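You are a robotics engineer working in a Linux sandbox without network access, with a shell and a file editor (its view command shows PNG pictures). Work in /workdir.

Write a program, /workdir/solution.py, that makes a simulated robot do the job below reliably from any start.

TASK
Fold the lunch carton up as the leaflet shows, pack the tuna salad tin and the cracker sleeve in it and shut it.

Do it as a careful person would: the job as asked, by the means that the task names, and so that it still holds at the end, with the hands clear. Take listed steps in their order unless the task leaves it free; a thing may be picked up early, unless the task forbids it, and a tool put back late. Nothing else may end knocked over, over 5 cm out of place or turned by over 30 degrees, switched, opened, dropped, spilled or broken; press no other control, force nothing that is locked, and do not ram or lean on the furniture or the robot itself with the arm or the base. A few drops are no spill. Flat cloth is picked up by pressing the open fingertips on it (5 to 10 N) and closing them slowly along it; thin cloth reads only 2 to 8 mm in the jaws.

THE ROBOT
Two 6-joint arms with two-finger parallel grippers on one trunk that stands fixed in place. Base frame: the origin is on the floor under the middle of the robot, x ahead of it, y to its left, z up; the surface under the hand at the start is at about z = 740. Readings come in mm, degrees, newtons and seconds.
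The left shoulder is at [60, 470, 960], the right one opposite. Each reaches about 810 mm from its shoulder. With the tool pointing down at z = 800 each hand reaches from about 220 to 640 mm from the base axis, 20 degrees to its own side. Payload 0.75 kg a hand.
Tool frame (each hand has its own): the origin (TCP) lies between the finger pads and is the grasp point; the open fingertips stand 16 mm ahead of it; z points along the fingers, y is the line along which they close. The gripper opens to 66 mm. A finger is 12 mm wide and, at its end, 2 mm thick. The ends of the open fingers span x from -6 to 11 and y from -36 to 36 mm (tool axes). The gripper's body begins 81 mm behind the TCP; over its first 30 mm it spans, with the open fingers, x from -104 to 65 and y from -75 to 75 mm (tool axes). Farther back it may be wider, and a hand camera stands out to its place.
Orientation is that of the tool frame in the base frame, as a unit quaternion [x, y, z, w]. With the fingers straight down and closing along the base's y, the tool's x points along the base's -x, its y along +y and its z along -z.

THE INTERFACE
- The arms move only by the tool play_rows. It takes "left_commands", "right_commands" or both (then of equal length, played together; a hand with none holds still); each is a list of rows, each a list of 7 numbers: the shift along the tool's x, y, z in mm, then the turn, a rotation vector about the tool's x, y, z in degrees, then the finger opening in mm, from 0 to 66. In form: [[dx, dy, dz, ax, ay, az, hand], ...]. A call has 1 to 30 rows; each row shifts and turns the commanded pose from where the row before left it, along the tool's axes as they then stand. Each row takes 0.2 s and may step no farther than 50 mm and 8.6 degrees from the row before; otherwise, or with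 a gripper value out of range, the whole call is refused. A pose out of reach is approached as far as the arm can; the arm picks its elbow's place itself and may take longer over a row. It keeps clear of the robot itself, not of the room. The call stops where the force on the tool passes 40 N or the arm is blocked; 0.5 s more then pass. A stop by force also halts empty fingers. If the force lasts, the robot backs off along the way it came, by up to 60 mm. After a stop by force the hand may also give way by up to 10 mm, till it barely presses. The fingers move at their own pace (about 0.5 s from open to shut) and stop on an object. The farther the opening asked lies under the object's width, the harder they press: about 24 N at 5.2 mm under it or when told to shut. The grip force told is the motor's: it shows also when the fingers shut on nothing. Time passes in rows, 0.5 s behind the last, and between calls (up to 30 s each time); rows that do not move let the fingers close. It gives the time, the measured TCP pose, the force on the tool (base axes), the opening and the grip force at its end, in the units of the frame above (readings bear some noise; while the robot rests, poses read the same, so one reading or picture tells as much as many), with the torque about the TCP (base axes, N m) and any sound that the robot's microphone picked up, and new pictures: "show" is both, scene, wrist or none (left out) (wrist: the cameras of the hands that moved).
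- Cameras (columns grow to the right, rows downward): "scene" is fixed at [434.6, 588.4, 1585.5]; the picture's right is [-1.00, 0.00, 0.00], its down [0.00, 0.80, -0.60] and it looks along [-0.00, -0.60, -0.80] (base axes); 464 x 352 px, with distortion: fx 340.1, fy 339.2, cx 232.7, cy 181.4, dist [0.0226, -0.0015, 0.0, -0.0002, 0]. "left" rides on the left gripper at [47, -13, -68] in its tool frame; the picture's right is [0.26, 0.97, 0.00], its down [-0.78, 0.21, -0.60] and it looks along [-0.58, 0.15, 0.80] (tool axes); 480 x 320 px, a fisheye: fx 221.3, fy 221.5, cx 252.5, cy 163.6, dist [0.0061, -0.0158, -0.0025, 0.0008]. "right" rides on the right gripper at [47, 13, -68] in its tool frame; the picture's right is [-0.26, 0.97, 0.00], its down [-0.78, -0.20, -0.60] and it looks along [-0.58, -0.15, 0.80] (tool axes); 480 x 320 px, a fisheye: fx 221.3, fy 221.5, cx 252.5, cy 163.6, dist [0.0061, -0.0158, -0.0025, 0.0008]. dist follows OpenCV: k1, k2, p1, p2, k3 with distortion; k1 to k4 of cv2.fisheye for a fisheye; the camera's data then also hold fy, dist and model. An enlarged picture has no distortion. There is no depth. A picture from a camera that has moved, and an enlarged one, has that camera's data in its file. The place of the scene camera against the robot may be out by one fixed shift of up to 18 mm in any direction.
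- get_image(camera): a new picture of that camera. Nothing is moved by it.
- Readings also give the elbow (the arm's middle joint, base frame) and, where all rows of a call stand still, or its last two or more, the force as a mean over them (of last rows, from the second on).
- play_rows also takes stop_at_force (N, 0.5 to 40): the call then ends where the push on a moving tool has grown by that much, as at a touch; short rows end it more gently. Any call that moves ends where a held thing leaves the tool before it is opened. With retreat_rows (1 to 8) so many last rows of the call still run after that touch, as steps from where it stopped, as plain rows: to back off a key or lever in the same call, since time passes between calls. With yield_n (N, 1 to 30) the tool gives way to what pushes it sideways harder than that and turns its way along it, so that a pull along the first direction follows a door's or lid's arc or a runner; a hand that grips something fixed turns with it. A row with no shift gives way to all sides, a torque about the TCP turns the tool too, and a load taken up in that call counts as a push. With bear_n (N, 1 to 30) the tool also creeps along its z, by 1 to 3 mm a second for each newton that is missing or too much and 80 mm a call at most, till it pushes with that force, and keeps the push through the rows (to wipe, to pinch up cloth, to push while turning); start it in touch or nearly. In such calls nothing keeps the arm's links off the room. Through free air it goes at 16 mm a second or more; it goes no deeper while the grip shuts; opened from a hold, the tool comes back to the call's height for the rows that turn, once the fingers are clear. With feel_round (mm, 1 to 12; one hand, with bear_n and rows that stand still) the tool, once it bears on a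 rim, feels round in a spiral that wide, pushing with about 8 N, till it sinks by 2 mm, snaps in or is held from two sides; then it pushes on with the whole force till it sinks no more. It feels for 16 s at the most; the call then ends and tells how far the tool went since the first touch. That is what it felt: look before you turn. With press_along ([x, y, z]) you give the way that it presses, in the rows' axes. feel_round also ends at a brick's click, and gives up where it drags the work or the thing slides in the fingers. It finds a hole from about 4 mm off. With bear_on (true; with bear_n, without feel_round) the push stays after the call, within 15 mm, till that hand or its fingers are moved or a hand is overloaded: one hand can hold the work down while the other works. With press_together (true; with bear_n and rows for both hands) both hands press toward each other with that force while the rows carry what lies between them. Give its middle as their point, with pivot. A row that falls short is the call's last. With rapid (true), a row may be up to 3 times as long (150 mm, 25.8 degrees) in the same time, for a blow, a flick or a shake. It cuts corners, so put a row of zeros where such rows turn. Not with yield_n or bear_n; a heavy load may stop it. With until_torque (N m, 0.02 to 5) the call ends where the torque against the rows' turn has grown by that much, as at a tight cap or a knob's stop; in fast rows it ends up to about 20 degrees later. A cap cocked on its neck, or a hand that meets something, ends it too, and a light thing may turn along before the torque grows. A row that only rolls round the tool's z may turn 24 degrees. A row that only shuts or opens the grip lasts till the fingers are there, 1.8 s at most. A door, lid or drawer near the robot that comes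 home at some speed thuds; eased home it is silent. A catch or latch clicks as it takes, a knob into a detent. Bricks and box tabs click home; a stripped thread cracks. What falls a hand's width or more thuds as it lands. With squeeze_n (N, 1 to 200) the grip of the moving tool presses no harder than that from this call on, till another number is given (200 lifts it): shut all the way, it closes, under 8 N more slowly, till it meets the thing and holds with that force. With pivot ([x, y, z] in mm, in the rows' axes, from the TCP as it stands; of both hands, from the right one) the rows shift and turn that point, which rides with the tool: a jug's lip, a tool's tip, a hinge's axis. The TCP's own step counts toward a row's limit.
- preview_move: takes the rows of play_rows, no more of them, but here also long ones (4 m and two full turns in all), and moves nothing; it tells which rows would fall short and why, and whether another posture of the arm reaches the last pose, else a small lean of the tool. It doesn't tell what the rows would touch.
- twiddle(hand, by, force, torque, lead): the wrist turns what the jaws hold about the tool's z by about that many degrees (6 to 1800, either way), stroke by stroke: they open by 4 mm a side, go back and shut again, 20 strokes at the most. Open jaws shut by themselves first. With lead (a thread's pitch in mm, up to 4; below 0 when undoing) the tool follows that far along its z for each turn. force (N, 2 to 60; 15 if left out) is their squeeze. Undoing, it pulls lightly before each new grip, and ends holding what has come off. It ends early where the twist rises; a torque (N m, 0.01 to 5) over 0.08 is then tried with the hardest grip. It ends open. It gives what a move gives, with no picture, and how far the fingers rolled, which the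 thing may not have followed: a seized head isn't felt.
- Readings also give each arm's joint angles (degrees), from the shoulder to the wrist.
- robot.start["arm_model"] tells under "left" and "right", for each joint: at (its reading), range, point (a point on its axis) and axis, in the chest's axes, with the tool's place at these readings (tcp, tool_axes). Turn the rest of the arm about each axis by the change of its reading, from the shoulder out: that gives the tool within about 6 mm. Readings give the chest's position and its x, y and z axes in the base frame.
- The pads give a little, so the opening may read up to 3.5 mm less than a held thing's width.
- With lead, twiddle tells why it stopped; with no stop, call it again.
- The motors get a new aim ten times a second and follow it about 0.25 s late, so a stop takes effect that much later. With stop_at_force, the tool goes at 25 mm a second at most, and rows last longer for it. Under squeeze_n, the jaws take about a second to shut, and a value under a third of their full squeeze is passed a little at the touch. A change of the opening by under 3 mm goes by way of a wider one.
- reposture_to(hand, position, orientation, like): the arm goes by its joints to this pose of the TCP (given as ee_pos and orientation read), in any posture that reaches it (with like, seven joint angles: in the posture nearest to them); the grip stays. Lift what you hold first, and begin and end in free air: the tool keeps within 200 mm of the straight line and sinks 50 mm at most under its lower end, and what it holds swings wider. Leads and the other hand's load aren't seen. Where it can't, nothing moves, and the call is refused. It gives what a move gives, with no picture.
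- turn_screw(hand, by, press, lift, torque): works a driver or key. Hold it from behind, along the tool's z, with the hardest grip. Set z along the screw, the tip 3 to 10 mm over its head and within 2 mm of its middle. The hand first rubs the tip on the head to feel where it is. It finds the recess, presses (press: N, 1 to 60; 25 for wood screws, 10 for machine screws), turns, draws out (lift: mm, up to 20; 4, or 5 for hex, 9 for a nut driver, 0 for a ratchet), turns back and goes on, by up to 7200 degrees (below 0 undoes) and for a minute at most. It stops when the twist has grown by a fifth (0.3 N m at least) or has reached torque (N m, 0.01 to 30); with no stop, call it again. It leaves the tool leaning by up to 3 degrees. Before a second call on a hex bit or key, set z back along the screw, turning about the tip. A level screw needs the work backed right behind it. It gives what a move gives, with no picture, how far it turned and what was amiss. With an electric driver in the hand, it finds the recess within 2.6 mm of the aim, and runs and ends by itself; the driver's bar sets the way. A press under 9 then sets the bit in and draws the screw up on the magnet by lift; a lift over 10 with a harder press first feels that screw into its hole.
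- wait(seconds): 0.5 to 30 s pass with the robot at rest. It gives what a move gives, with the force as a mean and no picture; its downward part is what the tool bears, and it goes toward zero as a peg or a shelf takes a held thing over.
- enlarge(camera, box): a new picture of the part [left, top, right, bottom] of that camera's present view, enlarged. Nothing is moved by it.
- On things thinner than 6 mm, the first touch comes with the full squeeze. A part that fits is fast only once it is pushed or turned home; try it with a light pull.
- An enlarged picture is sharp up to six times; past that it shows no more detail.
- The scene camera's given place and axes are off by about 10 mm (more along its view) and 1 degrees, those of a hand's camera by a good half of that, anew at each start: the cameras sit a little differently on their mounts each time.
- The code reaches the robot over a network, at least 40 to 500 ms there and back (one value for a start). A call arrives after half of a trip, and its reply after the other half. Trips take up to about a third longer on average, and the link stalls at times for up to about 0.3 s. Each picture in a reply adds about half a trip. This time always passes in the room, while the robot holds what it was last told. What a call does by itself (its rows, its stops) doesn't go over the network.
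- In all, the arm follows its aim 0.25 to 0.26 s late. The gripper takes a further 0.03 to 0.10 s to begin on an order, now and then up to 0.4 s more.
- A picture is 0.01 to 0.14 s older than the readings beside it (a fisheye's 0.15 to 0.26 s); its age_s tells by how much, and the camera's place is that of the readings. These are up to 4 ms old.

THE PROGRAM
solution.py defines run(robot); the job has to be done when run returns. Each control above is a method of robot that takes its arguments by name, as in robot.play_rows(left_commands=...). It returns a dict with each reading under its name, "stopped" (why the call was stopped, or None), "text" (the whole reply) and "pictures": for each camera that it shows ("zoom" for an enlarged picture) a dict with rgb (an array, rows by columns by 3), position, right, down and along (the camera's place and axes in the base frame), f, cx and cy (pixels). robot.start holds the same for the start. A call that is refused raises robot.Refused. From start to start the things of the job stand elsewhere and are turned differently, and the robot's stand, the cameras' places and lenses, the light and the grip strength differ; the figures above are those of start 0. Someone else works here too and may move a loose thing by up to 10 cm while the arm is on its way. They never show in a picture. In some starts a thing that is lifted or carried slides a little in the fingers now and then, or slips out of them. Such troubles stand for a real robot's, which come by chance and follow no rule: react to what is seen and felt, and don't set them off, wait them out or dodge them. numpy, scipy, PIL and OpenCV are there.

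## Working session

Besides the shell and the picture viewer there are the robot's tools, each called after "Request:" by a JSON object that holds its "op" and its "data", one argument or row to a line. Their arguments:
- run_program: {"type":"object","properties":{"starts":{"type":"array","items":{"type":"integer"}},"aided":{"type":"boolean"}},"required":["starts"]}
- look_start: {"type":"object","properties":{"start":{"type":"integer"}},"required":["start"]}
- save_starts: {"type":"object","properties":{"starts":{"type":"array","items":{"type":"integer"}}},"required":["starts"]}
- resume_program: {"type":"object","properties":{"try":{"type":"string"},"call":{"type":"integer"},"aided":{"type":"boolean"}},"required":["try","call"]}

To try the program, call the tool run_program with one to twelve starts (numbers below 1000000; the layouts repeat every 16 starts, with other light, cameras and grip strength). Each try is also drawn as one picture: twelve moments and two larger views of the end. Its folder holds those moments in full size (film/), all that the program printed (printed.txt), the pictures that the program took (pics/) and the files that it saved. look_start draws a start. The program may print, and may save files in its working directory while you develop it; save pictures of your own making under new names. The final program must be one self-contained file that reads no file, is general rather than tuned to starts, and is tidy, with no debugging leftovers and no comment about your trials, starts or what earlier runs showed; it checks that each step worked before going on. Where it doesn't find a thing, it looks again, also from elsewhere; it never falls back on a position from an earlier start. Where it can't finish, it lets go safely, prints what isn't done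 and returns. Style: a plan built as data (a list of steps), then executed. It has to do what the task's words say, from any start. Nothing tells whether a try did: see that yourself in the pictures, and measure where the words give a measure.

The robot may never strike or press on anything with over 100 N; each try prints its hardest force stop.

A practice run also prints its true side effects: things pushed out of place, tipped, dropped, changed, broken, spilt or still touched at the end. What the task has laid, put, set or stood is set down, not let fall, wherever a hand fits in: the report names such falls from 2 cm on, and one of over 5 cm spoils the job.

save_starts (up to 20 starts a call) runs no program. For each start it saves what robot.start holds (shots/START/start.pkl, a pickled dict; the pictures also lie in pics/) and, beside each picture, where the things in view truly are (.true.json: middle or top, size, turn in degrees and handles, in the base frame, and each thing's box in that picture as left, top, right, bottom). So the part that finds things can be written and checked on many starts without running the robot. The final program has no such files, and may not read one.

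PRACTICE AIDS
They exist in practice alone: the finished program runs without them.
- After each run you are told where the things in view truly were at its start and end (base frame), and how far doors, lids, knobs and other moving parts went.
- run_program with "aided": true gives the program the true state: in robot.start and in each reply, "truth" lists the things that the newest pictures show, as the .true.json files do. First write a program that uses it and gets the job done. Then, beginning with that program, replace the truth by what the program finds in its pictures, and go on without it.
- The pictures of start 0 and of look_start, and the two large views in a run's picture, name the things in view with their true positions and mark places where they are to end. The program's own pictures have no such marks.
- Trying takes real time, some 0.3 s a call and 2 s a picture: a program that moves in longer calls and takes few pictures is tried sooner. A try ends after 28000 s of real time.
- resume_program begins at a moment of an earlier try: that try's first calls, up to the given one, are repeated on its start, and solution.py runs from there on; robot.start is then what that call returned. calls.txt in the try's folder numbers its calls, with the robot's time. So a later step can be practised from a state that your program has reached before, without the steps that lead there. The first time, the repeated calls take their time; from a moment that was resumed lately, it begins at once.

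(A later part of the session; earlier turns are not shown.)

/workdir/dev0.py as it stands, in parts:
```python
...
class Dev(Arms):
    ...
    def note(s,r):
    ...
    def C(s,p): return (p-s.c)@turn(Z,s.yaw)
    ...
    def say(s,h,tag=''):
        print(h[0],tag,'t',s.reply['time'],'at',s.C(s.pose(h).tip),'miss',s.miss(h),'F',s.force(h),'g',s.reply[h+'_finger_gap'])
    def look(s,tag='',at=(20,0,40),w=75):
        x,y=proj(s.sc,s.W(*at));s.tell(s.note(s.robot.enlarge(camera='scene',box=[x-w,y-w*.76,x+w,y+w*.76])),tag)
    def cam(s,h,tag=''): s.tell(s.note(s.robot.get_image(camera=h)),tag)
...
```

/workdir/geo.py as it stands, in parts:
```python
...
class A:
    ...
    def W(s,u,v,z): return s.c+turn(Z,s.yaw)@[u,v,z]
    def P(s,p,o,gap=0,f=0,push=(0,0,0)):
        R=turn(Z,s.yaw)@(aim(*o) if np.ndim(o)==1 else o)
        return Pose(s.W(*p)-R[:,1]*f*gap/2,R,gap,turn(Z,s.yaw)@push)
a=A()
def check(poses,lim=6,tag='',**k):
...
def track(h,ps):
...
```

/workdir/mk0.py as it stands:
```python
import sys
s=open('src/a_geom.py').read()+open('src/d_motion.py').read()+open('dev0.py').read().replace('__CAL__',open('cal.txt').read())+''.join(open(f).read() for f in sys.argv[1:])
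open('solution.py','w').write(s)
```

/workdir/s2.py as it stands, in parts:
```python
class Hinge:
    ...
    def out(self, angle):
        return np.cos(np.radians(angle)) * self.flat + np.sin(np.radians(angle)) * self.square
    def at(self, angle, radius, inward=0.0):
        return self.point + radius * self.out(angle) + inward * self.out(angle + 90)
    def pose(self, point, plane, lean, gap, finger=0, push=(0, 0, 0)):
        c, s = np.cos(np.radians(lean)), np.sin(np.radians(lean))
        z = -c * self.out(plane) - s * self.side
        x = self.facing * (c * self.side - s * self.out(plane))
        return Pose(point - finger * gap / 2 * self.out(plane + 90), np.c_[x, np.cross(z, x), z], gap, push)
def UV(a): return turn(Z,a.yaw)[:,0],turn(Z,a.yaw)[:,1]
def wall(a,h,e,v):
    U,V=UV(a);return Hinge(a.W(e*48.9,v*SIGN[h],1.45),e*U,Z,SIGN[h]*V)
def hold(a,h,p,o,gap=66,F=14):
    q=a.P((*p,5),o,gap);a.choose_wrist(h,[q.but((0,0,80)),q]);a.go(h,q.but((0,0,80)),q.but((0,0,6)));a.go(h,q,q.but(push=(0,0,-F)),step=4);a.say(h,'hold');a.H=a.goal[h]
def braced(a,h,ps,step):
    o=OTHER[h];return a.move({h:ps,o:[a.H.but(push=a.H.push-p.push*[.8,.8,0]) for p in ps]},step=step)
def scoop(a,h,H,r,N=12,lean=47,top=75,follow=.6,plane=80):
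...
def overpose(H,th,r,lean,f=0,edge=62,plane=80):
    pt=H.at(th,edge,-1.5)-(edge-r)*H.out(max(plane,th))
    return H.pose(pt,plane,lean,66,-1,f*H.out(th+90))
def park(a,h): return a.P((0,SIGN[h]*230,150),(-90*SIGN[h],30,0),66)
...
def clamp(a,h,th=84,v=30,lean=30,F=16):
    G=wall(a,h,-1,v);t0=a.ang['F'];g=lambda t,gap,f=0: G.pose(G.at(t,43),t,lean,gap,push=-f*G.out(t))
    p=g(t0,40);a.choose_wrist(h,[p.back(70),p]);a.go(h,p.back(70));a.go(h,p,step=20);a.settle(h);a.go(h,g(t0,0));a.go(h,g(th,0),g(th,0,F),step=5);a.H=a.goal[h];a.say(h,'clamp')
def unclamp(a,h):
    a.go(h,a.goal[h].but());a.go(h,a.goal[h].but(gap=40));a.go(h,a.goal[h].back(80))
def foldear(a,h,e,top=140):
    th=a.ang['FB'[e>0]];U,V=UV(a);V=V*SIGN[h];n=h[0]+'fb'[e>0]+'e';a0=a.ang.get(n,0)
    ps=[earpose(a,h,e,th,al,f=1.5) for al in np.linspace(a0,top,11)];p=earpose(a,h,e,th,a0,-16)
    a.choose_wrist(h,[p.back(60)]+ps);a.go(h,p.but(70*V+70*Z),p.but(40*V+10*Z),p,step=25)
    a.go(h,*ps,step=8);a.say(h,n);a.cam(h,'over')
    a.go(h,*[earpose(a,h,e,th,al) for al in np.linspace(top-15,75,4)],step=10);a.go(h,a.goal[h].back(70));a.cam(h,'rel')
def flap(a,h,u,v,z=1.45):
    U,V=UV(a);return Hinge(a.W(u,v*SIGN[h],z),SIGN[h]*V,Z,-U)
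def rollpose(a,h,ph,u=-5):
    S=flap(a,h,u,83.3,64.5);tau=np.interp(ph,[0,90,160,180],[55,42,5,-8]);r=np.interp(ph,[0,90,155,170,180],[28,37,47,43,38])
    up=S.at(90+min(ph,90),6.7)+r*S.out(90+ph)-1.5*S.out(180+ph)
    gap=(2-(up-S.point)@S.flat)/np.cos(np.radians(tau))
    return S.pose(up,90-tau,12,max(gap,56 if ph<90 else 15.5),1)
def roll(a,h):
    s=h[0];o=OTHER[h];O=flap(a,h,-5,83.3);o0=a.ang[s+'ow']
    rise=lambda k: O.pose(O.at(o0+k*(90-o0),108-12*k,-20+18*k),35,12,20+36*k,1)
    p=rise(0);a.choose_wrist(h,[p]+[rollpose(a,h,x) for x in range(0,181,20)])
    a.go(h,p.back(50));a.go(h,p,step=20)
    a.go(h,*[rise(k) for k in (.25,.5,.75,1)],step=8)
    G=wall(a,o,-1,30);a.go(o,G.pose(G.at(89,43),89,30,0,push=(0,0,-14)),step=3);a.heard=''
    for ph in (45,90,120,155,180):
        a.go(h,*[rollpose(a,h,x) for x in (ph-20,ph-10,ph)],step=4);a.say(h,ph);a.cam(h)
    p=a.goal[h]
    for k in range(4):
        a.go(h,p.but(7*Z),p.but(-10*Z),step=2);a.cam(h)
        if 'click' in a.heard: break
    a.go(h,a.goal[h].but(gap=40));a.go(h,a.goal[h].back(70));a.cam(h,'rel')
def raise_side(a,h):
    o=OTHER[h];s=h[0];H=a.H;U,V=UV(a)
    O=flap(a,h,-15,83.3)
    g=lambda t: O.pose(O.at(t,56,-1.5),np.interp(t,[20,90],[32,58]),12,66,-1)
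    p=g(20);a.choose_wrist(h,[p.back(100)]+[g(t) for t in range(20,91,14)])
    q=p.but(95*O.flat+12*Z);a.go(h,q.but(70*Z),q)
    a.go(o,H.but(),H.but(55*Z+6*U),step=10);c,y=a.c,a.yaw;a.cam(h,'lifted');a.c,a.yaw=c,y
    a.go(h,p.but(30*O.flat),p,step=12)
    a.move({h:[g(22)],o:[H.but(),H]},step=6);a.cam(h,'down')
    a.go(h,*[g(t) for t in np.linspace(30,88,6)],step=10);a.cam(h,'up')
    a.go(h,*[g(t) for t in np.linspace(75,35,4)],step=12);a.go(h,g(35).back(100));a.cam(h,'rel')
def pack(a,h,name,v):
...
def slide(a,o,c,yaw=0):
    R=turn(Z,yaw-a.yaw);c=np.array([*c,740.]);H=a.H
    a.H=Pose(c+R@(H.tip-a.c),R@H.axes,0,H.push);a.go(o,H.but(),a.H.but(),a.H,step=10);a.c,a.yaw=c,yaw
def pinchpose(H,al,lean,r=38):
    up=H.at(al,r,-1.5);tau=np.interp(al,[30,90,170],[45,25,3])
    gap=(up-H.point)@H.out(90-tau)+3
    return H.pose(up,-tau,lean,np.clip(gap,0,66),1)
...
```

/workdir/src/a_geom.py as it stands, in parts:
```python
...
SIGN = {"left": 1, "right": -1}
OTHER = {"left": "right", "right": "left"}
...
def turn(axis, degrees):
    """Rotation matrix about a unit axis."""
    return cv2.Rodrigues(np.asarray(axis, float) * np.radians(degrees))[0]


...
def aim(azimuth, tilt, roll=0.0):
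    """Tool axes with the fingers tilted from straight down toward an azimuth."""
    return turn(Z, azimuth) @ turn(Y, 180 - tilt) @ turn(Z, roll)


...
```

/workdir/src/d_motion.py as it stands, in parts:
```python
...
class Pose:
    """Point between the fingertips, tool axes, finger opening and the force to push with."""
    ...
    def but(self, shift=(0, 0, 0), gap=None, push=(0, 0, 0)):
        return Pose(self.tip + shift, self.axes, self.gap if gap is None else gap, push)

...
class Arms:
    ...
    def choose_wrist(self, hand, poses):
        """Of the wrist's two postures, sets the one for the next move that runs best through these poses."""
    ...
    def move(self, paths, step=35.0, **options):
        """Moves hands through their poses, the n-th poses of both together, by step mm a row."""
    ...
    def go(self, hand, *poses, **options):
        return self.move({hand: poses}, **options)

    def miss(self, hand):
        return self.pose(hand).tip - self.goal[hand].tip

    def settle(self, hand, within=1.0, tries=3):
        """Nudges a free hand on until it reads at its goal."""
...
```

```bash
cd /workdir; for r in 022 023 025 026; do echo == $r; grep -v "^l touch\|^l push" runs/${r}_start0/printed.txt | cut -c1-150; done
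```

```text
== 022
r hold t 10.4 at [12.5 46.3  5.4] miss [2.6 1.2 0.4] F [-1.4 -2.1 23.2] g 9.8
l 75 t 25.9 at [-34.5  66.6  45.6] miss [1.4 1.5 0.8] F [-10.3   5.   14.3] g 66.0
  LOOK  [382.   -0.8] -2.0 0 F=76
  LOOK rel [382.   -0.8] -2.0 0 F=36
l in t 33.6 at [-69.   68.6  37.9] miss [ 0.8 -1.4  0.1] F [-2.2  3.7  3.2] g 66.0
  LOOK  [382.   -0.8] -2.0 0 F=36
l grip t 36.6 at [-64.1  68.8  41.9] miss [-0.8 -1.1  1. ] F [-4.4 -1.1 -2.6] g 2.5
  LOOK  [382.   -0.8] -2.0 0 F=70
l over t 44.5 at [-14.9  70.1  32.6] miss [ 4.3 -0.   1.5] F [-5.3  2.7  4. ] g 2.6
  LOOK  [388.1  -0.1] -0.3 0 F=133 llw=1
  LOOK  [388.1  -0.1] -0.3 0 F=133 llw=1
  LOOK rel [389.   -1.3] -0.1 0 F=70 lbe=1 llw=1
  LOOK held 0 [392.1  -2.1] 0.9 0 F=133 lbe=1 llw=1
  LOOK rel [392.   -3.3] 0.7 0 F=73 lbe=1 llw=1 low=1
  LOOK rel 20 [392.   -3.3] 0.7 0 F=73 lbe=1 llw=1 low=1
  LOOK held 0 [394.   -2.9] 1.2 0 F=134 lbe=1 llw=1
  LOOK rel [395.   -4.2] 1.3 0 F=75 lbe=1 llw=1
  LOOK rel 20 [395.   -4.2] 1.3 0 F=75 lbe=1 llw=1
  LOOK held 30 [397.   -3.3] 1.9 0 F=135 lbe=1 llw=1
  LOOK rel [398.8  -4.7] 2.2 0 F=80 lbe=1 lfe=-1 llw=1
  LOOK rel 20 [398.8  -4.7] 2.2 0 F=80 lbe=1 lfe=-1 llw=1
  LOOK held 0 [400.   -4.2] 2.9 0 F=134 lbe=1 lfe=-1 llw=1
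  LOOK rel [401.   -5.8] 2.8 0 F=80 lbe=1 llw=1 low=1
  LOOK rel 20 [401.   -5.8] 2.8 0 F=80 lbe=1 llw=1 low=1
r  t 223.5 at [-14.5 -35.3  18. ] miss [ -6.7  -5.6 -11.9] F [-5.4 -5.   2.6] g 0.0
  LOOK pressed [457.2   5.8] 7.0 0 F=88 lbe=1
  LOOK rel [507.3  18.8] 17.8 0 F=80 lbe=1 llw=1
  LOOK rel 20 [507.3  18.8] 17.8 0 F=80 lbe=1 llw=1
Traceback (most recent call last):
  File "solution.py", line 343, in run
    a.go(o,*[Q(t,4,8) for t in np.linspace(140,th,4)],step=5);a.say(o);a.cam(o,'pressed')
    ~~~~^^^^^^^^^^^^^^^^^^^^^^^^^^^^^^^^^^^^^^^^^^^^^^^^^^^^^
  File "solution.py", line 225, in go
    return self.move({hand: poses}, **options)
           ~~~~~~~~~^^^^^^^^^^^^^^^^^^^^^^^^^^
  File "solution.py", line 214, in move
    count = max(self.row_count(hand, end, step) for hand, end in ends.items())
  File "solution.py", line 214, in <genexpr>
    count = max(self.row_count(hand, end, step) for hand, end in ends.items())
                ~~~~~~~~~~~~~~^^^^^^^^^^^^^^^^^
  File "solution.py", line 173, in row_count
    swing = abs(self.solve(hand, end) - self.aimed[hand]).max()
                ~~~~~~~~~~^^^^^^^^^^^
  File "solution.py", line 159, in solve
    raise Trouble(f"the {hand} hand can't reach {pose.tip.round()} {q}")
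<run_path>.Trouble: the right hand can't reach [511. -11. 766.] [ 37.9  71.1  25.9  24.7  73.5 -72.6]
== 023
r hold t 10.8 at [20.8 22.   4.7] miss [ 0.8 -0.  -0.3] F [-1.5 -1.6 22.3] g 0.0
l 75 t 25.9 at [-21.8  61.6  32.9] miss [ 14.4  11.1 -11.9] F [-5.4  3.2  3.2] g 66.0
  LOOK rel [384.   -1.2] -2.1 0 F=10
l 75 t 38.8 at [-36.   51.1  38.7] miss [ 2.   1.3 -6. ] F [-8.5  0.7  6.1] g 66.0
  LOOK rel [385.   -1.2] -2.8 0 F=38
l over t 48.4 at [14.6 38.8 33.8] miss [-10.4 -10.8   8.8] F [-12.1   7.4  18.4] g 66.0
  LOOK  [385.   -1.2] -2.8 0 F=146 lfe=-25 rfe=-25
  LOOK rel [385.   -1.2] -2.8 0 F=76 lfe=-10 rfe=-10
  LOOK  [385.   -1.2] -2.8 0 F=76 lfe=-10 rfe=-10
l grip t 57.2 at [-59.7  46.2  44. ] miss [ 0.3  1.2 -1.1] F [ 0.5 -0.1  4. ] g 2.5
l tilted t 60.1 at [-85.5  44.   30.6] miss [-0.1 -1.   2.9] F [-3.2  9.9 14.8] g 2.4
  LOOK  [415.7 -15.3] -1.8 6 F=42 lfe=-7 rfe=-7
{'name': 'lunch carton', 'centre': [416.0, -15.0, 750.0], 'size': [166.0, 98.0, 3.0], 'yaw': -92.0, 'tilt': 6, 'foot_top_z': [743.0, 756.0]}
r in t 70.3 at [ 70.7 -69.2  70.9] miss [-1.5  0.9 -0.5] F [3.1 0.4 1.1] g 65.9
  LOOK  [415.3 -16. ] -1.9 6 F=42 lfe=-7
r grip t 72.0 at [ 68.  -68.6  77.6] miss [-0.2  1.4 -0. ] F [-8.2 -3.   2.8] g 0.0
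  LOOK  [416.2 -14.7] -1.7 0 F=76 lfe=-6 low=1 rfe=-7
r over t 85.3 at [ 19.6 -70.   29. ] miss [-0.7 -0.  -3.2] F [1.5 1.  3.3] g 0.0
  LOOK  [417.  -14.7] -1.9 0 F=76 lfe=-6 rfe=-7
  LOOK  [417.  -14.8] -2.1 0 lfe=-6 rfe=-7
== 025
r hold t 61.3 at [-8.  53.6  1.1] miss [-0.1 -1.4 -3.9] F [-2.  -3.5 19.6] g 0.0
l 75 t 74.2 at [40.5 88.9 38.7] miss [ 3.2  2.8 -2. ] F [ 9.1 -2.1  9.4] g 66.0
  LOOK rel [386.   -0.8] -2.1 0 B=26 F=76 lfe=-10 rfe=-10
  LOOK  [386.   -0.8] -2.1 0 B=26 F=76 lfe=-10 rfe=-10
r hold t 84.3 at [  -1.3 -103.5    5.3] miss [-1.3  1.5  0.3] F [-4.  -6.1 26.5] g 0.0
l in t 88.0 at [221.8  46.2  47.6] miss [0.4 0.1 2.6] F [-11.5   6.2   3.5] g 0.0
  LOOK  [383.1  -4.7] -1.6 1 B=25 F=76 rfe=-10 row=1
  LOOK  [383.3  -4.7] -1.7 3 B=61 F=76 L=6 rbe=-1 rfe=-10 row=3 rwt=1
l over t 96.8 at [-77.4  53.1 115.1] miss [ 4.2  2.4 -1.8] F [1.8 0.3 3.3] g 0.0
  LOOK  [383.3  -4.7] -1.7 0 B=135 F=76 L=9 lfe=-10 rbe=-6 rfe=-10 rwt=1
  LOOK  [383.   -3.9] -1.2 0 B=79 F=76 L=1 rbe=-1 rfe=-10 rwt=1
== 026
  LOOK  [382.   -5.8] -1.4 0 L=1 lbe=-1 lfe=-10 rbe=-1 rfe=-10 rwt=1
r clamp t 176.4 at [-54.1 -30.2  43. ] miss [-0.7 -0.2 -1.2] F [-2.8 -1.5 16.3] g 2.4
  LOOK  [382.   -4.7] -0.7 0 B=76 F=83 L=1 lfe=-10 rbe=-1 rfe=-10 rwt=1
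l lbe t 183.8 at [39.6 63.6 44.6] miss [4.2 3.3 0.8] F [-3.6  5.3  3.5] g 0.0
  LOOK over [382.   -4.7] -0.7 0 B=74 F=84 lbe=136 lfe=-10 rbe=-1 rfe=-10
  LOOK rel [382.   -4.7] -0.7 0 B=73 F=84 lbe=70 lfe=-10 rbe=-1 rfe=-10 rwt=1
l lfe t 193.4 at [-30.6  59.4  42.1] miss [-0.4 -0.9  0.3] F [-3.2  5.1  1.7] g 0.0
  LOOK over [382.2  -5. ] -1.1 0 B=73 F=84 lbe=70 lfe=140 rbe=-1 rfe=-10 rwt=1
  LOOK rel [382.2  -5. ] -1.1 0 B=73 F=84 lbe=70 lfe=72 rbe=-1 rfe=-10 rwt=1
  LOOK  [382.8  -4.8] -1.0 0 F=76 lbe=70 lfe=72 rbe=-1 rfe=-10 rwt=1
l clamp t 213.2 at [-53.3  30.   42.3] miss [ 0.1 -0.  -1.9] F [-4.4  4.1 15.8] g 2.4
  LOOK  [384.   -4.7] -0.7 0 B=73 F=83 lbe=70 lfe=72 rfe=-10 rwt=1
r rbe t 225.6 at [ 43.  -64.2  44.4] miss [ 4.9 -4.  -0.2] F [-4.6 -6.4  3.1] g 0.0
  LOOK over [384.8  -4. ] -0.2 0 B=73 F=84 lbe=70 lfe=71 rbe=134 rfe=-10 rwt=1
  LOOK rel [384.8  -4.2] -0.2 0 B=73 F=84 lbe=70 lfe=71 rbe=69 rfe=-10 rwt=1
r rfe t 235.3 at [-30.6 -60.9  40.7] miss [-0.5 -0.7 -1.1] F [-3.3 -5.1  3.2] g 0.0
  LOOK over [384.8  -4.2] -0.2 0 B=73 F=84 lbe=70 lfe=71 rbe=69 rfe=136 rwt=1
  LOOK rel [384.8  -4.2] -0.2 0 B=73 F=84 lbe=70 lfe=71 rbe=69 rfe=69 rwt=1
  LOOK  [385.2  -4.3] -0.3 0 F=76 lbe=70 lfe=71 rbe=69 rfe=69 rwt=1
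```

```bash
cd /workdir
python3 - <<'E'
s=open('s2.py').read()
import re
def drop(s,name):
    return re.sub(r'def '+name+r'\(.*?\n(?=def |class |\Z)','',s,flags=re.S)
i=s.index('def pinchpose');j=s.index('def pinchpose',i+5);s=s[:i]+s[j:]
for n in ('square','tilted','roll','rollpose','latch','pack'): s=drop(s,n)
s+='''def front(a,over=157):
    h='left';P=a.P
    a.move({'left':[P((-60,180,120),(-90,45,0),66)],'right':[P((0,-40,120),(110,35,0),0)]})
    hold(a,'right',(30,22),(122,45,30),0,22)
    H=wall(a,h,-1,50)
    for k in range(3):
        if a.ang['F']<18: scoop(a,h,H,62.2)
    H=wall(a,h,-1,40);t0=a.ang['F'];p=overpose(H,t0,48,40)
    a.go(h,p.but(8*H.flat+25*Z),p.but(8*H.flat),p,step=12)
    a.go(h,*[overpose(H,t,48,40,3) for t in np.linspace(t0+10,over,10)],step=10);a.say(h,'over');a.cam(h);a.robot.wait(seconds=20);a.cam(h)
    a.go(h,*[overpose(H,t,48,40,0) for t in np.linspace(140,70,5)],step=15);a.go(h,a.goal[h].back(60));a.cam(h,'rel')
    o='right';a.move({h:[park(a,h)],o:[a.goal[o].but(20*Z),a.goal[o].but((0,-40,110))]})
def backpose(a,h,t,r=176,tilt=55):
    B=wall(a,h,1,46);return Pose(B.at(t,r,np.interp(t,[30,90,135],[-26,-12,-4])),turn(Z,a.yaw)@aim(-80*SIGN[h],tilt,0),0)
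def back(a,over=160):
    h='left';o='right';U,V=UV(a);clamp(a,o,a.ang['F'],F=0);slide(a,o,(350,0));H=a.H;G=wall(a,o,-1,30);U,V=UV(a);F=a.ang['F']
    up=G.pose(G.at(F-42,43)+35*Z,F-42,30,0)
    b=lambda *k: backpose(a,h,*k);p=b(15)
    a.choose_wrist(h,[p.but(60*V+50*Z),p]+[b(t) for t in (50,80,110)]+[b(135,176,25),b(160,52,25)])
    a.go(h,p.but(70*V+50*Z),p.but(60*V));a.go(o,up,step=8);c,y=a.c,a.yaw;a.look('up');print(a.T['lunch carton']);a.c,a.yaw=c,y
    a.go(h,p,step=15);a.go(o,H,step=8);unclamp(a,o);a.look('dn');a.c,a.yaw=c,y
    a.go(o,park(a,o).but(gap=0));hold(a,o,(10,-136),(90,45,0),0,22);a.look()
    a.go(h,*[b(t) for t in np.linspace(25,125,11)],step=18);a.look()
    a.go(h,b(135,176,25),b(138,110,25),b(142,52,25),step=15);a.cam(h)
    a.go(h,b(150,52,25),b(over,52,25).but(push=-3*Z),step=3);a.say(h,'over');a.look();a.robot.wait(seconds=20);a.cam(h)
    a.go(h,b(140,52,25),b(135,176,25),b(125,176,55),b(100),b(75),step=20);a.go(h,a.goal[h].but(100*V),park(a,h));a.look()
    a.go(o,a.goal[o].but(20*Z),park(a,o))
def rollpose(a,h,ph,u=-5):
    S=flap(a,h,u,83.3,64.5);S.facing=-1;tau=np.interp(ph,[0,90,160,180],[55,42,5,-8]);r=np.interp(ph,[0,90,155,170,180],[28,37,47,43,38])
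    up=S.at(90+min(ph,90),6.7)+r*S.out(90+ph)-1.5*S.out(180+ph)
    gap=(2-(up-S.point)@S.flat)/np.cos(np.radians(tau))
    return S.pose(up,90-tau,15,max(gap,56 if ph<90 else 15.5),1)
def risepose(a,h,o0,k):
    O=flap(a,h,-5,83.3);O.facing=-1
    return O.pose(O.at(o0+k*(90-o0),108-12*k,-20+18*k),35,15,20+36*k,1)
def packposes(a,h,c,yaw,v,w):
    az=(yaw+90*SIGN[h]+90)%180-90-90*SIGN[h];U,V=UV(a)
    return (Pose(c+7*Z+14*turn(Z,az)[:,0],aim(az,24,180),66),
      Pose(a.W(16,v,2.9+7+w/2*np.sin(np.radians(15))),turn(U,-15*SIGN[h])@aim(a.yaw,24,180),0))
'''
open('s3.py','w').write(s)
E
cat > g1.py <<'E'
exec(open('geo.py').read());exec(open('s3.py').read())
a.c=np.array([350,0,740.]);a.ang=dict(B=90,F=89,L=0);h='left'
ho=a.P((10,-136,5),(90,45,0),0)
for k in ((15,),(60,),(100,),(125,),(135,176,25),(138,110,25),(142,52,25),(160,52,25)): check({h:backpose(a,h,*k),'right':ho},4,tag=k,B=k[0],F=90,lbe=-40*(k[0]>150),rbe=-40*(k[0]>150))
G=wall(a,'right',-1,30);cl=G.pose(G.at(89,43),89,30,3)
check({'right':G.pose(G.at(48,43)+35*Z,48,30,0)})
k=dict(B=90,F=89,lfe=90,lbe=90,rfe=70,rbe=70,low=90)
ps=[risepose(a,h,44,x) for x in (0,.5,1)]+[rollpose(a,h,x) for x in (45,90,120,155,180)];track(h,ps)
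for ph in (45,90,120,155,180): check({h:rollpose(a,h,ph),'right':cl},tag=ph,lwt=min(ph,90),liw=max(ph-90,0),**k)
k.update(rfe=90,rbe=90,row=90,lwt=90,rwt=90,liw=90,riw=90)
for yaw in (-53,-90,-124):
    p,q=packposes(a,h,np.array([400,330,740.]),yaw,-33,52);track(h,[p,q])
check({h:q.but(gap=58)},12,**k)
E
python3 g1.py | sed 's/, tip+\/F 0, tip-\/F 0, f+\/F 0, f-\/F 0//'
```

```text
(15,) L[60, -71, 43, 102], f+/T 0, f-/L 1, f-/T 0, f-/llw 3, R[119, -87, -37, 37], tip+/table 1, tip-/table 1, hands rail 258
(60,) L[85, -71, 41, 99], f+/T 0, f-/T 0, R[119, -87, -37, 37], tip+/table 1, tip-/table 1, hands tip- 214
(100,) L[111, -84, 31, 108], tip-/T 3, f-/T 0, R[119, -87, -37, 37], tip+/table 1, tip-/table 1, hands tip+ 177
(125,) L[124, 71, -26, -50], tip+/T 2, tip-/T 0, f+/T 3, f-/T 0, R[119, -87, -37, 37], tip+/table 1, tip-/table 1, hands tip+ 180
(135, 176, 25) L[107, -16, 34, 32], tip+/T 0, tip-/T 0, f-/T 1, R[119, -87, -37, 37], tip+/table 1, tip-/table 1, hands hous 173
(138, 110, 25) L[104, -22, 30, 43], tip+/L 0, tip-/L 0, f-/L 1, R[119, -87, -37, 37], tip+/table 1, tip-/table 1, hands hous 138
(142, 52, 25) L[98, -27, 28, 52], tip+/B 0, tip-/B 0, f-/B 2, f-/L 3, R[119, -87, -37, 37], tip+/table 1, tip-/table 1, hands hous 121
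(160, 52, 25) L[100, -28, 26, 53], tip+/B 0, tip-/B 0, R[119, -87, -37, 37], tip+/table 1, tip-/table 1, hands hous 120
 R[122, 66, -28, -100], f+/stand 42, rail/stand 0, body/stand 1, hous/stand 14
   -127/47/-93 -130/41/-99 -135/37/-100 -132/25/-106 -131/17/-109 167/-10/-45 -164/-33/-72 -159/-54/-73
   53/-47/87 50/-41/81 45/-37/80 48/-25/74 49/-17/71 -13/10/135 16/33/108 21/54/107
45 L[125, 48, -25, 74], tip+/liw 0, f+/liw 6, hous/stand 45, R[106, 43, 24, -72], hands rail 78
90 L[120, 49, -17, 71], tip+/liw 0, tip-/lfe 3, tip-/low 0, f+/liw 4, f-/low 5, hous/stand 45, R[106, 43, 24, -72], hands rail 63
120 L[111, -13, 10, 135], tip+/liw 0, tip-/lfe 3, tip-/low 0, f+/liw 4, f-/low 3, hous/stand 45, R[106, 43, 24, -72], hands rail 42
155 L[99, 16, 33, 108], tip+/liw 0, tip-/lfe 4, tip-/low 0, f+/F 5, f+/liw 2, f-/lfe 5, f-/low 2, hous/stand 45, R[106, 43, 24, -72], hands rail 41
180 L[88, 21, 54, 107], tip+/lfe 3, tip+/liw 0, tip-/low 5, f+/F 4, f+/lfe 5, f+/liw 1, f-/low 3, f-/lwt 4, hous/stand 45, R[106, 43, 24, -72], hands body 10
   -65/16/-80 -151/-33/-89
   115/-16/100 29/33/91
   -44/35/-63 29/33/91
   136/-35/117 -151/-33/-89
   -29/51/-46 29/33/91
   151/-51/134 -151/-33/-89
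 L[79, 29, 33, 91], tip+/riw 10, tip-/table 7, f+/F 9, f+/rfe 5, f+/rbe 11, f+/row 6, f+/rwt 1, f+/riw 0, f-/table 12, f-/F 7, rail/F 4, cam/L 8
```

```bash
cd /workdir && python3 - <<'E'
s=open('s3.py').read()
s=s.replace("clamp(a,o,a.ang['F'],F=0);slide(a,o,(350,0));H=a.H;G=wall(a,o,-1,30)","clamp(a,o,a.ang['F'],30,50,0);slide(a,o,(385,0));H=a.H;G=wall(a,o,-1,30)").replace("F-42,30,0)","F-42,50,0)")
s=s.replace("np.radians(15))),turn(U,-15*SIGN[h])","np.radians(20))),turn(U,-20*SIGN[h])")
s+='''def roll(a,h):
    s=h[0];o0=a.ang[s+'ow']
    p=risepose(a,h,o0,0);a.choose_wrist(h,[p]+[rollpose(a,h,x) for x in range(0,181,20)])
    a.go(h,p.back(50));a.go(h,p,step=20)
    a.go(h,*[risepose(a,h,o0,k) for k in (.25,.5,.75,1)],step=8);a.heard=''
    for ph in (45,90,120,155,180):
        ps=[rollpose(a,h,x) for x in (ph-20,ph-10,ph)]
        if not a.go(h,*ps,step=4): a.move({h:ps[-1:],OTHER[h]:[a.H]},step=4)
        if ph>150: a.say(h,ph);a.cam(h)
    p=rollpose(a,h,180)
    for k in range(3):
        a.go(h,p.but(7*Z),step=3);a.go(h,p.but(7*Z,0),squeeze_n=5);a.go(h,p.but(-10*Z,0),step=2);a.cam(h,'dn');a.go(h,p.but(gap=20))
        if 'click' in a.heard: break
    a.go(h,p.but(gap=40),squeeze_n=200);a.go(h,a.goal[h].back(70));a.cam(h,'rel')
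def side(a,h):
    raise_side(a,h);roll(a,h)
def away(a,o): a.go(o,a.P((-50,SIGN[o]*200,130),(-90*SIGN[o],40,0),0))
def pack(a,h,name,v):
    t=a.T[name];c=np.array([*t['centre'][:2],740.]);w=t['size'][1]
    p,q=packposes(a,h,c,t['yaw'],v,w)
    a.choose_wrist(h,[p.but(80*Z),p,q.but(90*Z),q]);U,V=UV(a)
    a.go(h,p.but(80*Z),p.but(25*Z));a.settle(h);a.cam(h);print(a.T[name]['centre'],c);a.go(h,p,step=10);a.go(h,p.but(gap=0));a.say(h,'grip')
    a.go(h,p.but(100*Z,0),q.but(90*Z-20*U+200*SIGN[h]*V),q.but(90*Z-20*U),q.but(70*Z));a.settle(h);a.cam(h);a.go(h,q.but(15*Z),step=15);a.settle(h);a.go(h,q,q.but(push=(0,0,-2)),step=4);a.say(h,'down')
    a.go(h,q.but(gap=w+6));a.cam(h);a.go(h,q.back(110,w+6),step=15);a.cam(h);away(a,h);print(a.C(np.array(a.T[name]['centre'])),a.T[name]['yaw'],a.T[name]['tilt'])
'''
open('s3.py','w').write(s)
E
cat > e.py <<'E'
def run(robot):
    a=Dev(robot);front(a);back(a)
    h,o='right','left';away(a,h);away(a,o);clamp(a,o);a.cam(h);foldear(a,h,1);foldear(a,h,-1);unclamp(a,o);away(a,o);away(a,h);a.look()
    h,o=o,h;clamp(a,o);a.cam(h);foldear(a,h,1);foldear(a,h,-1);a.look()
E
python3 mk0.py s3.py e.py
```

```text
(no output)
```

Request:
{"op": "run_program", "data": {
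  "starts": [0],
  "aided": true
}}

```text
start 0: the program crashed; ended at 115 s after 53 calls; force stops 0; side effects: lunch carton right side is still touched; picture: runs/045_start0/film.png
truly, at the start (base frame, mm): lunch carton middle [382.0, -1.0, 741.0], turned -92.0 degrees; tuna salad tin middle [433.0, 342.0, 749.0], turned -69.0 degrees; lunch carton inside top [386.0, -1.0, 743.0], turned -92.0 degrees; cracker sleeve middle [360.0, -313.0, 749.0], turned -81.0 degrees; lunch carton left front ear middle [306.0, 102.0, 741.0], turned to -0.0 degrees (shut 90.0, open 0.0); lunch carton left outer wall middle [386.0, 114.0, 741.0], turned to -0.0 degrees (shut 90.0, open 0.0); lunch carton left wall top middle [387.0, 148.0, 741.0], turned to -0.0 degrees (shut 90.0, open 0.0); lunch carton left inner wall middle [388.0, 182.0, 741.0], turned to -0.0 degrees (shut 90.0, open 0.0); lunch carton right wall top middle [377.0, -151.0, 741.0], turned to -0.0 degrees (shut 90.0, open 0.0); lunch carton right front ear middle [300.0, -100.0, 741.0], turned to -0.0 degrees (shut 90.0, open 0.0); lunch carton right inner wall middle [376.0, -185.0, 741.0], turned to -0.0 degrees (shut 90.0, open 0.0); lunch carton right outer wall middle [378.0, -116.0, 741.0], turned to -0.0 degrees (shut 90.0, open 0.0); lunch carton front wall middle [302.0, 1.0, 741.0], turned to 0.0 degrees (shut 90.0, open 0.0); lunch carton left back ear middle [464.0, 97.0, 741.0], turned to 0.0 degrees (shut 90.0, open 0.0); lunch carton right back ear middle [458.0, -105.0, 741.0], turned to 0.0 degrees (shut 90.0, open 0.0); lunch carton back wall middle [463.0, -4.0, 741.0], turned to -0.0 degrees (shut 90.0, open 0.0)
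truly, at the end (base frame, mm): lunch carton middle [383.0, -10.0, 742.0], turned -95.0 degrees; tuna salad tin middle [433.0, 342.0, 749.0], turned -69.0 degrees; lunch carton inside top [387.0, -10.0, 743.0], turned -95.0 degrees; cracker sleeve middle [360.0, -313.0, 749.0], turned -81.0 degrees; lunch carton right wall top middle [371.0, -159.0, 741.0], turned to 1.1 degrees (shut 90.0, open 0.0); lunch carton right outer wall middle [374.0, -125.0, 741.0], turned to -0.1 degrees (shut 90.0, open 0.0); lunch carton right inner wall middle [368.0, -193.0, 742.0], turned to 0.6 degrees (shut 90.0, open 0.0); lunch carton left lid wing middle [550.0, 71.0, 742.0], turned to 0.2 degrees (shut 90.0, open 0.0); lunch carton right back ear middle [453.0, -117.0, 742.0], turned to 1.3 degrees (shut 90.0, open 0.0); lunch carton right front ear middle [320.0, -106.0, 771.0], turned to -13.4 degrees (shut 90.0, open 0.0); lunch carton tuck flap middle [617.0, -30.0, 742.0], turned to 0.0 degrees (shut 90.0, open 0.0); lunch carton lid middle [542.0, -23.0, 742.0], turned to 0.3 degrees (shut 90.0, open 0.0); lunch carton right lid wing middle [534.0, -118.0, 742.0], turned to 0.8 degrees (shut 90.0, open 0.0); lunch carton left back ear middle [470.0, 84.0, 742.0], turned to 0.4 degrees (shut 90.0, open 0.0); lunch carton back wall middle [464.0, -17.0, 741.0], turned to 0.0 degrees (shut 90.0, open 0.0); lunch carton front wall middle [333.0, -6.0, 773.0], turned to 87.9 degrees (shut 90.0, open 0.0)
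truly, parts that move: lunch carton left front ear turns from 90 (shut) to 0 (open) degrees: -0 at the start, -28.6 to 0.1 on the way, -13.4 at the end; lunch carton left outer wall turns from 90 (shut) to 0 (open) degrees: -0 at the start, -0 to 0.6 on the way, 0.4 at the end; lunch carton left wall top turns from 90 (shut) to 0 (open) degrees: -0 at the start, -0 to -0 on the way, -0 at the end; lunch carton left inner wall turns from 90 (shut) to 0 (open) degrees: -0 at the start, -0 to -0 on the way, -0 at the end; lunch carton right wall top turns from 90 (shut) to 0 (open) degrees: -0 at the start, -0 to 1.1 on the way, 1.1 at the end; lunch carton right front ear turns from 90 (shut) to 0 (open) degrees: -0 at the start, -28.6 to 0.3 on the way, -13.4 at the end; lunch carton right inner wall turns from 90 (shut) to 0 (open) degrees: -0 at the start, -0 to 0.6 on the way, 0.6 at the end; lunch carton right outer wall turns from 90 (shut) to 0 (open) degrees: -0 at the start, -0.1 to 1.3 on the way, -0.1 at the end
9 at [-77.8  52.3   9.4] miss [ 0.9  2.3 -0.6] F [-14.1   6.2   7.4] g 66.0
l 75 t 26.2 at [-21.4  61.4  33.4] miss [ 15.   10.9 -11.1] F [-5.1  2.7  3. ] g 66.0
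  LOOK rel [386.8  -1.8] -3.1 0 F=1
l touch t 35.1 at [-91.3  49.2   9.6] miss [ 0.1  0.6 -0.7] F [-2.1  7.2 12.5] g 66.0
l push t 36.6 at [-78.9  50.6   9.6] miss [5.5 1.6 0. ] F [-11.9   3.    9.8] g 66.0
l 75 t 41.0 at [-47.7  50.9  39.6] miss [-5.5  1.6 -4.7] F [-13.6   6.   11.6] g 66.0
  LOOK rel [388.2  -1.7] -3.9 0 F=28
l over t 49.9 at [16.7 27.8 36. ] miss [-11.3 -11.4   8.7] F [-12.5   6.3  15.8] g 66.0
  LOOK  [388.2  -1.7] -3.9 0 F=144 lfe=-19 rfe=-19
  LOOK  [389.   -1.8] -4.1 0 F=147 lfe=-29 rfe=-29
  LOOK rel [389.   -1.8] -4.1 0 F=88 lfe=-13 rfe=-13
r clamp t 87.5 at [-50.5 -30.2  46.8] miss [-0.1 -0.2  2.4] F [1.1 2.  0.4] g 2.5
  LOOK up [385.8  -6.9] 0.1 8 F=55 lfe=-13 rbe=1 rfe=-13 row=1 rwt=1
{'name': 'lunch carton', 'centre': [386.0, -7.0, 779.0], 'size': [166.0, 98.0, 3.0], 'yaw': -90.0, 'tilt': 8, 'foot_top_z': [768.0, 789.0]}
  LOOK dn [383. -10.] -4.8 0 F=88 rbe=1 rfe=-13 rlw=1 rwt=1
r hold t 114.9 at [  10.1 -134.5    5.6] miss [0.1 1.5 0.6] F [-3.7 -7.8 29.5] g 0.0
  LOOK  [383. -10.] -4.8 0 F=88 rbe=1 rfe=-13 rlw=1 rwt=1
Traceback (most recent call last):
  File "solution.py", line 466, in run
    a=Dev(robot);front(a);back(a)
                          ~~~~^^^
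  File "solution.py", line 424, in back
    a.go(h,*[b(t) for t in np.linspace(25,125,11)],step=18);a.look()
    ~~~~^^^^^^^^^^^^^^^^^^^^^^^^^^^^^^^^^^^^^^^^^^^^^^^^^^^
  File "solution.py", line 248, in go
    return self.move({hand: poses}, **options)
           ~~~~~~~~~^^^^^^^^^^^^^^^^^^^^^^^^^^
  File "solution.py", line 236, in move
    count = max(self.row_count(hand, end, step) for hand, end in ends.items())
  File "solution.py", line 236, in <genexpr>
    count = max(self.row_count(hand, end, step) for hand, end in ends.items())
                ~~~~~~~~~~~~~~^^^^^^^^^^^^^^^^^
  File "solution.py", line 195, in row_count
    swing = abs(self.solve(hand, end) - self.aimed[hand]).max()
                ~~~~~~~~~~^^^^^^^^^^^
  File "solution.py", line 164, in solve
    raise Trouble(f"the {hand} hand can't reach {pose.tip.round()}")
<run_path>.Trouble: the left hand can't reach [605.  18. 792.]
```

```bash
cd /workdir
cat > e.py <<'E'
def trial(a,h,v,r,N,lean,plane):
    H=wall(a,h,-1,v);H.facing=-1 if lean<10 else 1
    W=lambda th,rr,push=(0,0,0): H.pose(H.at(th,rr),plane+.5*th,lean,66,-1,push)
    z0=7*np.sin(np.radians(lean))-2
    p=W(0,r+7).but((0,0,z0))
    a.choose_wrist(h,[p.but((0,0,40))]+[W(t,r) for t in (0,25)]);a.go(h,p.but((0,0,40)),p.but((0,0,12)));a.settle(h);a.go(h,p,p.but(push=(0,0,-5)),step=3)
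    dz=a.miss(h)[2]+z0
    at=lambda th,lift=2: W(th,r).but(dz*H.out(90+.5*th),push=lift*H.out(th+90)-N*H.out(th))
    braced(a,h,[at(0,-2)]*3,6);o=[];m=a.miss(h);z=a.pose(h).tip[2]
    for k in range(3):
        braced(a,h,[at(5),at(10)],8);a.note(a.robot.get_image(camera=h));o.append('%.1f/%.1f'%(a.pose(h).tip[2]-z+2.8,r*np.sin(np.radians(a.ang['F']))))
        braced(a,h,[at(4,0)],8)
    a.move({h:[W(10,r+15)],'right':[a.H]});a.note(a.robot.get_image(camera=h))
    print(v,N,lean,plane,'dz %.1f'%dz,m,o,a.ang['F'],a.c[:2])
def run(robot):
    a=Dev(robot);P=a.P;h='left'
    a.move({'left':[P((-60,180,120),(-90,25,0),66)],'right':[P((60,-40,120),(90,45,0),0)]})
    hold(a,'right',(85,20),(90,50,0),0,22)
    for k in ((30,62.2,12,0,80),(30,62.2,12,0,65),(30,62.2,7,0,80),(0,53,12,0,75),(0,53,7,0,75),(30,62.2,12,20,80),(30,62.2,12,47,80)): trial(a,h,*k)
E
python3 mk0.py s3.py e.py
```

```text
(no output)
```

Request:
{"op": "run_program", "data": {
  "starts": [0],
  "aided": true
}}

```text
start 0: the program ran to its end; ended at 126 s after 110 calls; force stops 4, the hardest at 51 N; side effects: lunch carton back is still touched; picture: runs/046_start0/film.png
truly, at the start (base frame, mm): lunch carton middle [382.0, -1.0, 741.0], turned -92.0 degrees; tuna salad tin middle [433.0, 342.0, 749.0], turned -69.0 degrees; lunch carton inside top [386.0, -1.0, 743.0], turned -92.0 degrees; cracker sleeve middle [360.0, -313.0, 749.0], turned -81.0 degrees; lunch carton left front ear middle [306.0, 102.0, 741.0], turned to -0.0 degrees (shut 90.0, open 0.0); lunch carton left outer wall middle [386.0, 114.0, 741.0], turned to -0.0 degrees (shut 90.0, open 0.0); lunch carton left wall top middle [387.0, 148.0, 741.0], turned to -0.0 degrees (shut 90.0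, open 0.0); lunch carton left inner wall middle [388.0, 182.0, 741.0], turned to -0.0 degrees (shut 90.0, open 0.0); lunch carton right wall top middle [377.0, -151.0, 741.0], turned to -0.0 degrees (shut 90.0, open 0.0); lunch carton right front ear middle [300.0, -100.0, 741.0], turned to -0.0 degrees (shut 90.0, open 0.0); lunch carton right inner wall middle [376.0, -185.0, 741.0], turned to -0.0 degrees (shut 90.0, open 0.0); lunch carton right outer wall middle [378.0, -116.0, 741.0], turned to -0.0 degrees (shut 90.0, open 0.0); lunch carton front wall middle [302.0, 1.0, 741.0], turned to 0.0 degrees (shut 90.0, open 0.0); lunch carton left back ear middle [464.0, 97.0, 741.0], turned to 0.0 degrees (shut 90.0, open 0.0); lunch carton right back ear middle [458.0, -105.0, 741.0], turned to 0.0 degrees (shut 90.0, open 0.0); lunch carton back wall middle [463.0, -4.0, 741.0], turned to -0.0 degrees (shut 90.0, open 0.0)
truly, at the end (base frame, mm): lunch carton middle [387.0, -1.0, 742.0], turned -92.0 degrees; tuna salad tin middle [433.0, 342.0, 749.0], turned -69.0 degrees; lunch carton inside top [391.0, -1.0, 743.0], turned -92.0 degrees; cracker sleeve middle [360.0, -313.0, 749.0], turned -81.0 degrees; lunch carton back wall middle [467.0, -4.0, 741.0], turned to 0.6 degrees (shut 90.0, open 0.0); lunch carton front wall middle [306.0, 2.0, 743.0], turned to 0.7 degrees (shut 90.0, open 0.0); lunch carton left front ear middle [311.0, 103.0, 743.0], turned to 0.0 degrees (shut 90.0, open 0.0); lunch carton lid middle [546.0, -7.0, 742.0], turned to 0.1 degrees (shut 90.0, open 0.0); lunch carton left back ear middle [469.0, 98.0, 742.0], turned to 0.3 degrees (shut 90.0, open 0.0); lunch carton right back ear middle [462.0, -105.0, 742.0], turned to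 0.2 degrees (shut 90.0, open 0.0); lunch carton left lid wing middle [549.0, 88.0, 742.0], turned to 0.2 degrees (shut 90.0, open 0.0); lunch carton left outer wall middle [391.0, 114.0, 742.0], turned to 0.7 degrees (shut 90.0, open 0.0); lunch carton right lid wing middle [542.0, -101.0, 742.0], turned to 0.2 degrees (shut 90.0, open 0.0); lunch carton right outer wall middle [382.0, -116.0, 742.0], turned to 0.4 degrees (shut 90.0, open 0.0); lunch carton right front ear middle [304.0, -99.0, 743.0], turned to -0.0 degrees (shut 90.0, open 0.0); lunch carton left wall top middle [392.0, 149.0, 743.0], turned to -0.0 degrees (shut 90.0, open 0.0)
truly, parts that move: lunch carton left front ear turns from 90 (shut) to 0 (open) degrees: -0 at the start, -0 to -0 on the way, 0 at the end; lunch carton left outer wall turns from 90 (shut) to 0 (open) degrees: -0 at the start, -0 to 0.8 on the way, 0.7 at the end; lunch carton left wall top turns from 90 (shut) to 0 (open) degrees: -0 at the start, -0 to -0 on the way, -0 at the end; lunch carton left inner wall turns from 90 (shut) to 0 (open) degrees: -0 at the start, -0 to -0 on the way, -0 at the end; lunch carton right wall top turns from 90 (shut) to 0 (open) degrees: -0 at the start, -0 to -0 on the way, -0 at the end; lunch carton right front ear turns from 90 (shut) to 0 (open) degrees: -0 at the start, -0 to -0 on the way, -0 at the end; lunch carton right inner wall turns from 90 (shut) to 0 (open) degrees: -0 at the start, -0 to -0 on the way, -0 at the end; lunch carton right outer wall turns from 90 (shut) to 0 (open) degrees: -0 at the start, -0 to 0.5 on the way, 0.4 at the end
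 meet the robot's body; short by 7.0 mm and 4.0 degrees)"]
  TEXT ["left hand out of reach, approached as far as the arm can: row 1 (row 1: the arm would meet the robot's body; short by 7.0 mm and 4.0 degrees)"]
  TEXT ["left hand out of reach, approached as far as the arm can: row 1 (row 1: the arm would meet the robot's body; short by 7.0 mm and 4.0 degrees)"]
  TEXT ["left hand out of reach, approached as far as the arm can: row 1 (row 1: the arm would meet the robot's body; short by 6.0 mm and 4.0 degrees)"]
  TEXT ["left hand out of reach, approached as far as the arm can: row 1 (row 1: the arm would meet the robot's body; short by 6.0 mm and 4.0 degrees)"]
  TEXT ["left hand out of reach, approached as far as the arm can: row 1 (row 1: the arm would meet the robot's body; short by 5.0 mm and 4.0 degrees)", 'stopped in row 2 (right hand): the force on the tool passed its limit at 43 N (the readings are from after the stop); the commanded pose is now the measured one']
30 12 0 65 dz -2.0 [0. 0. 0.] ['3.3/1.1', '3.3/1.1', '3.6/1.1'] 1.0 [384.8  -2.2]
  TEXT ["left hand out of reach, approached as far as the arm can: row 3 (row 3: the arm would meet the robot's body; short by 1.0 mm and 4.0 degrees)"]
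  TEXT ['stopped in row 4 (right hand): the force on the tool passed its limit at 46 N (the readings are from after the stop); the commanded pose is now the measured one']
30 7 0 80 dz -3.3 [0. 0. 0.] ['14.4/0.7', '13.6/0.7', '12.8/0.7'] -0.0 [384.8  -2.2]
  TEXT ["left hand out of reach, approached as far as the arm can: row 14 (row 14: the arm can't take that pose from this posture; short by 5.0 mm and 2.0 degrees)"]
  TEXT ['stopped in row 3 (right hand): the force on the tool passed its limit at 51 N (the readings are from after the stop); the commanded pose is now the measured one']
0 12 0 75 dz 1.4 [0. 0. 0.] ['8.5/-0.0', '8.0/-0.0', '6.4/-0.0'] -0.0 [384.8  -2.2]
  TEXT ["left hand out of reach, approached as far as the arm can: row 14 (row 14: the arm can't take that pose from this posture; short by 6.0 mm and 2.0 degrees)"]
  TEXT ['stopped in row 3 (right hand): the force on the tool passed its limit at 41 N (the readings are from after the stop); the commanded pose is now the measured one']
0 7 0 75 dz -0.8 [0. 0. 0.] ['3.6/-0.0', '3.5/-0.0', '4.9/-0.0'] -0.1 [384.8  -2.2]
30 12 20 80 dz -0.8 [-0.2  0.8 -0. ] ['9.3/0.8', '9.4/0.8', '10.1/0.9'] 0.8 [385.  -2.]
30 12 47 80 dz 2.2 [-0.7  0.9 -0.3] ['8.0/0.9', '7.8/0.9', '7.6/0.9'] 0.7 [386.7  -1. ]
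```

```bash
cd /workdir && python3 - <<'E'
s=open('e.py').read()
s=s.replace("hold(a,'right',(85,20),(90,50,0),0,22)","hold(a,'right',(30,22),(122,45,30),0,22)").replace("P((60,-40,120),(90,45,0),0)","P((0,-40,120),(110,35,0),0)").replace("(-90,25,0)","(-90,45,0)")
i=s.index("    for k in ((30")
s=s[:i]+"    for k in ((40,62.2,12,47,80),(40,62.2,12,47,80),(40,62.2,7,47,80),(40,62.2,18,47,80),(40,62.2,12,25,80),(40,62.2,7,25,80),(40,62.2,12,40,70),(40,62.2,12,47,86)): trial(a,h,*k)\n"
s=s.replace("a.move({h:[W(10,r+15)],'right':[a.H]});","a.move({h:[W(10,r+15)],'right':[a.H]});a.note(a.robot.get_image(camera=h));o.append(a.ang['F']);a.go(h,W(25,r),W(0,r-12).but(8*Z,push=-4*Z),W(25,r),step=8);")
open('e.py','w').write(s)
E
python3 mk0.py s3.py e.py
```

```text
(no output)
```

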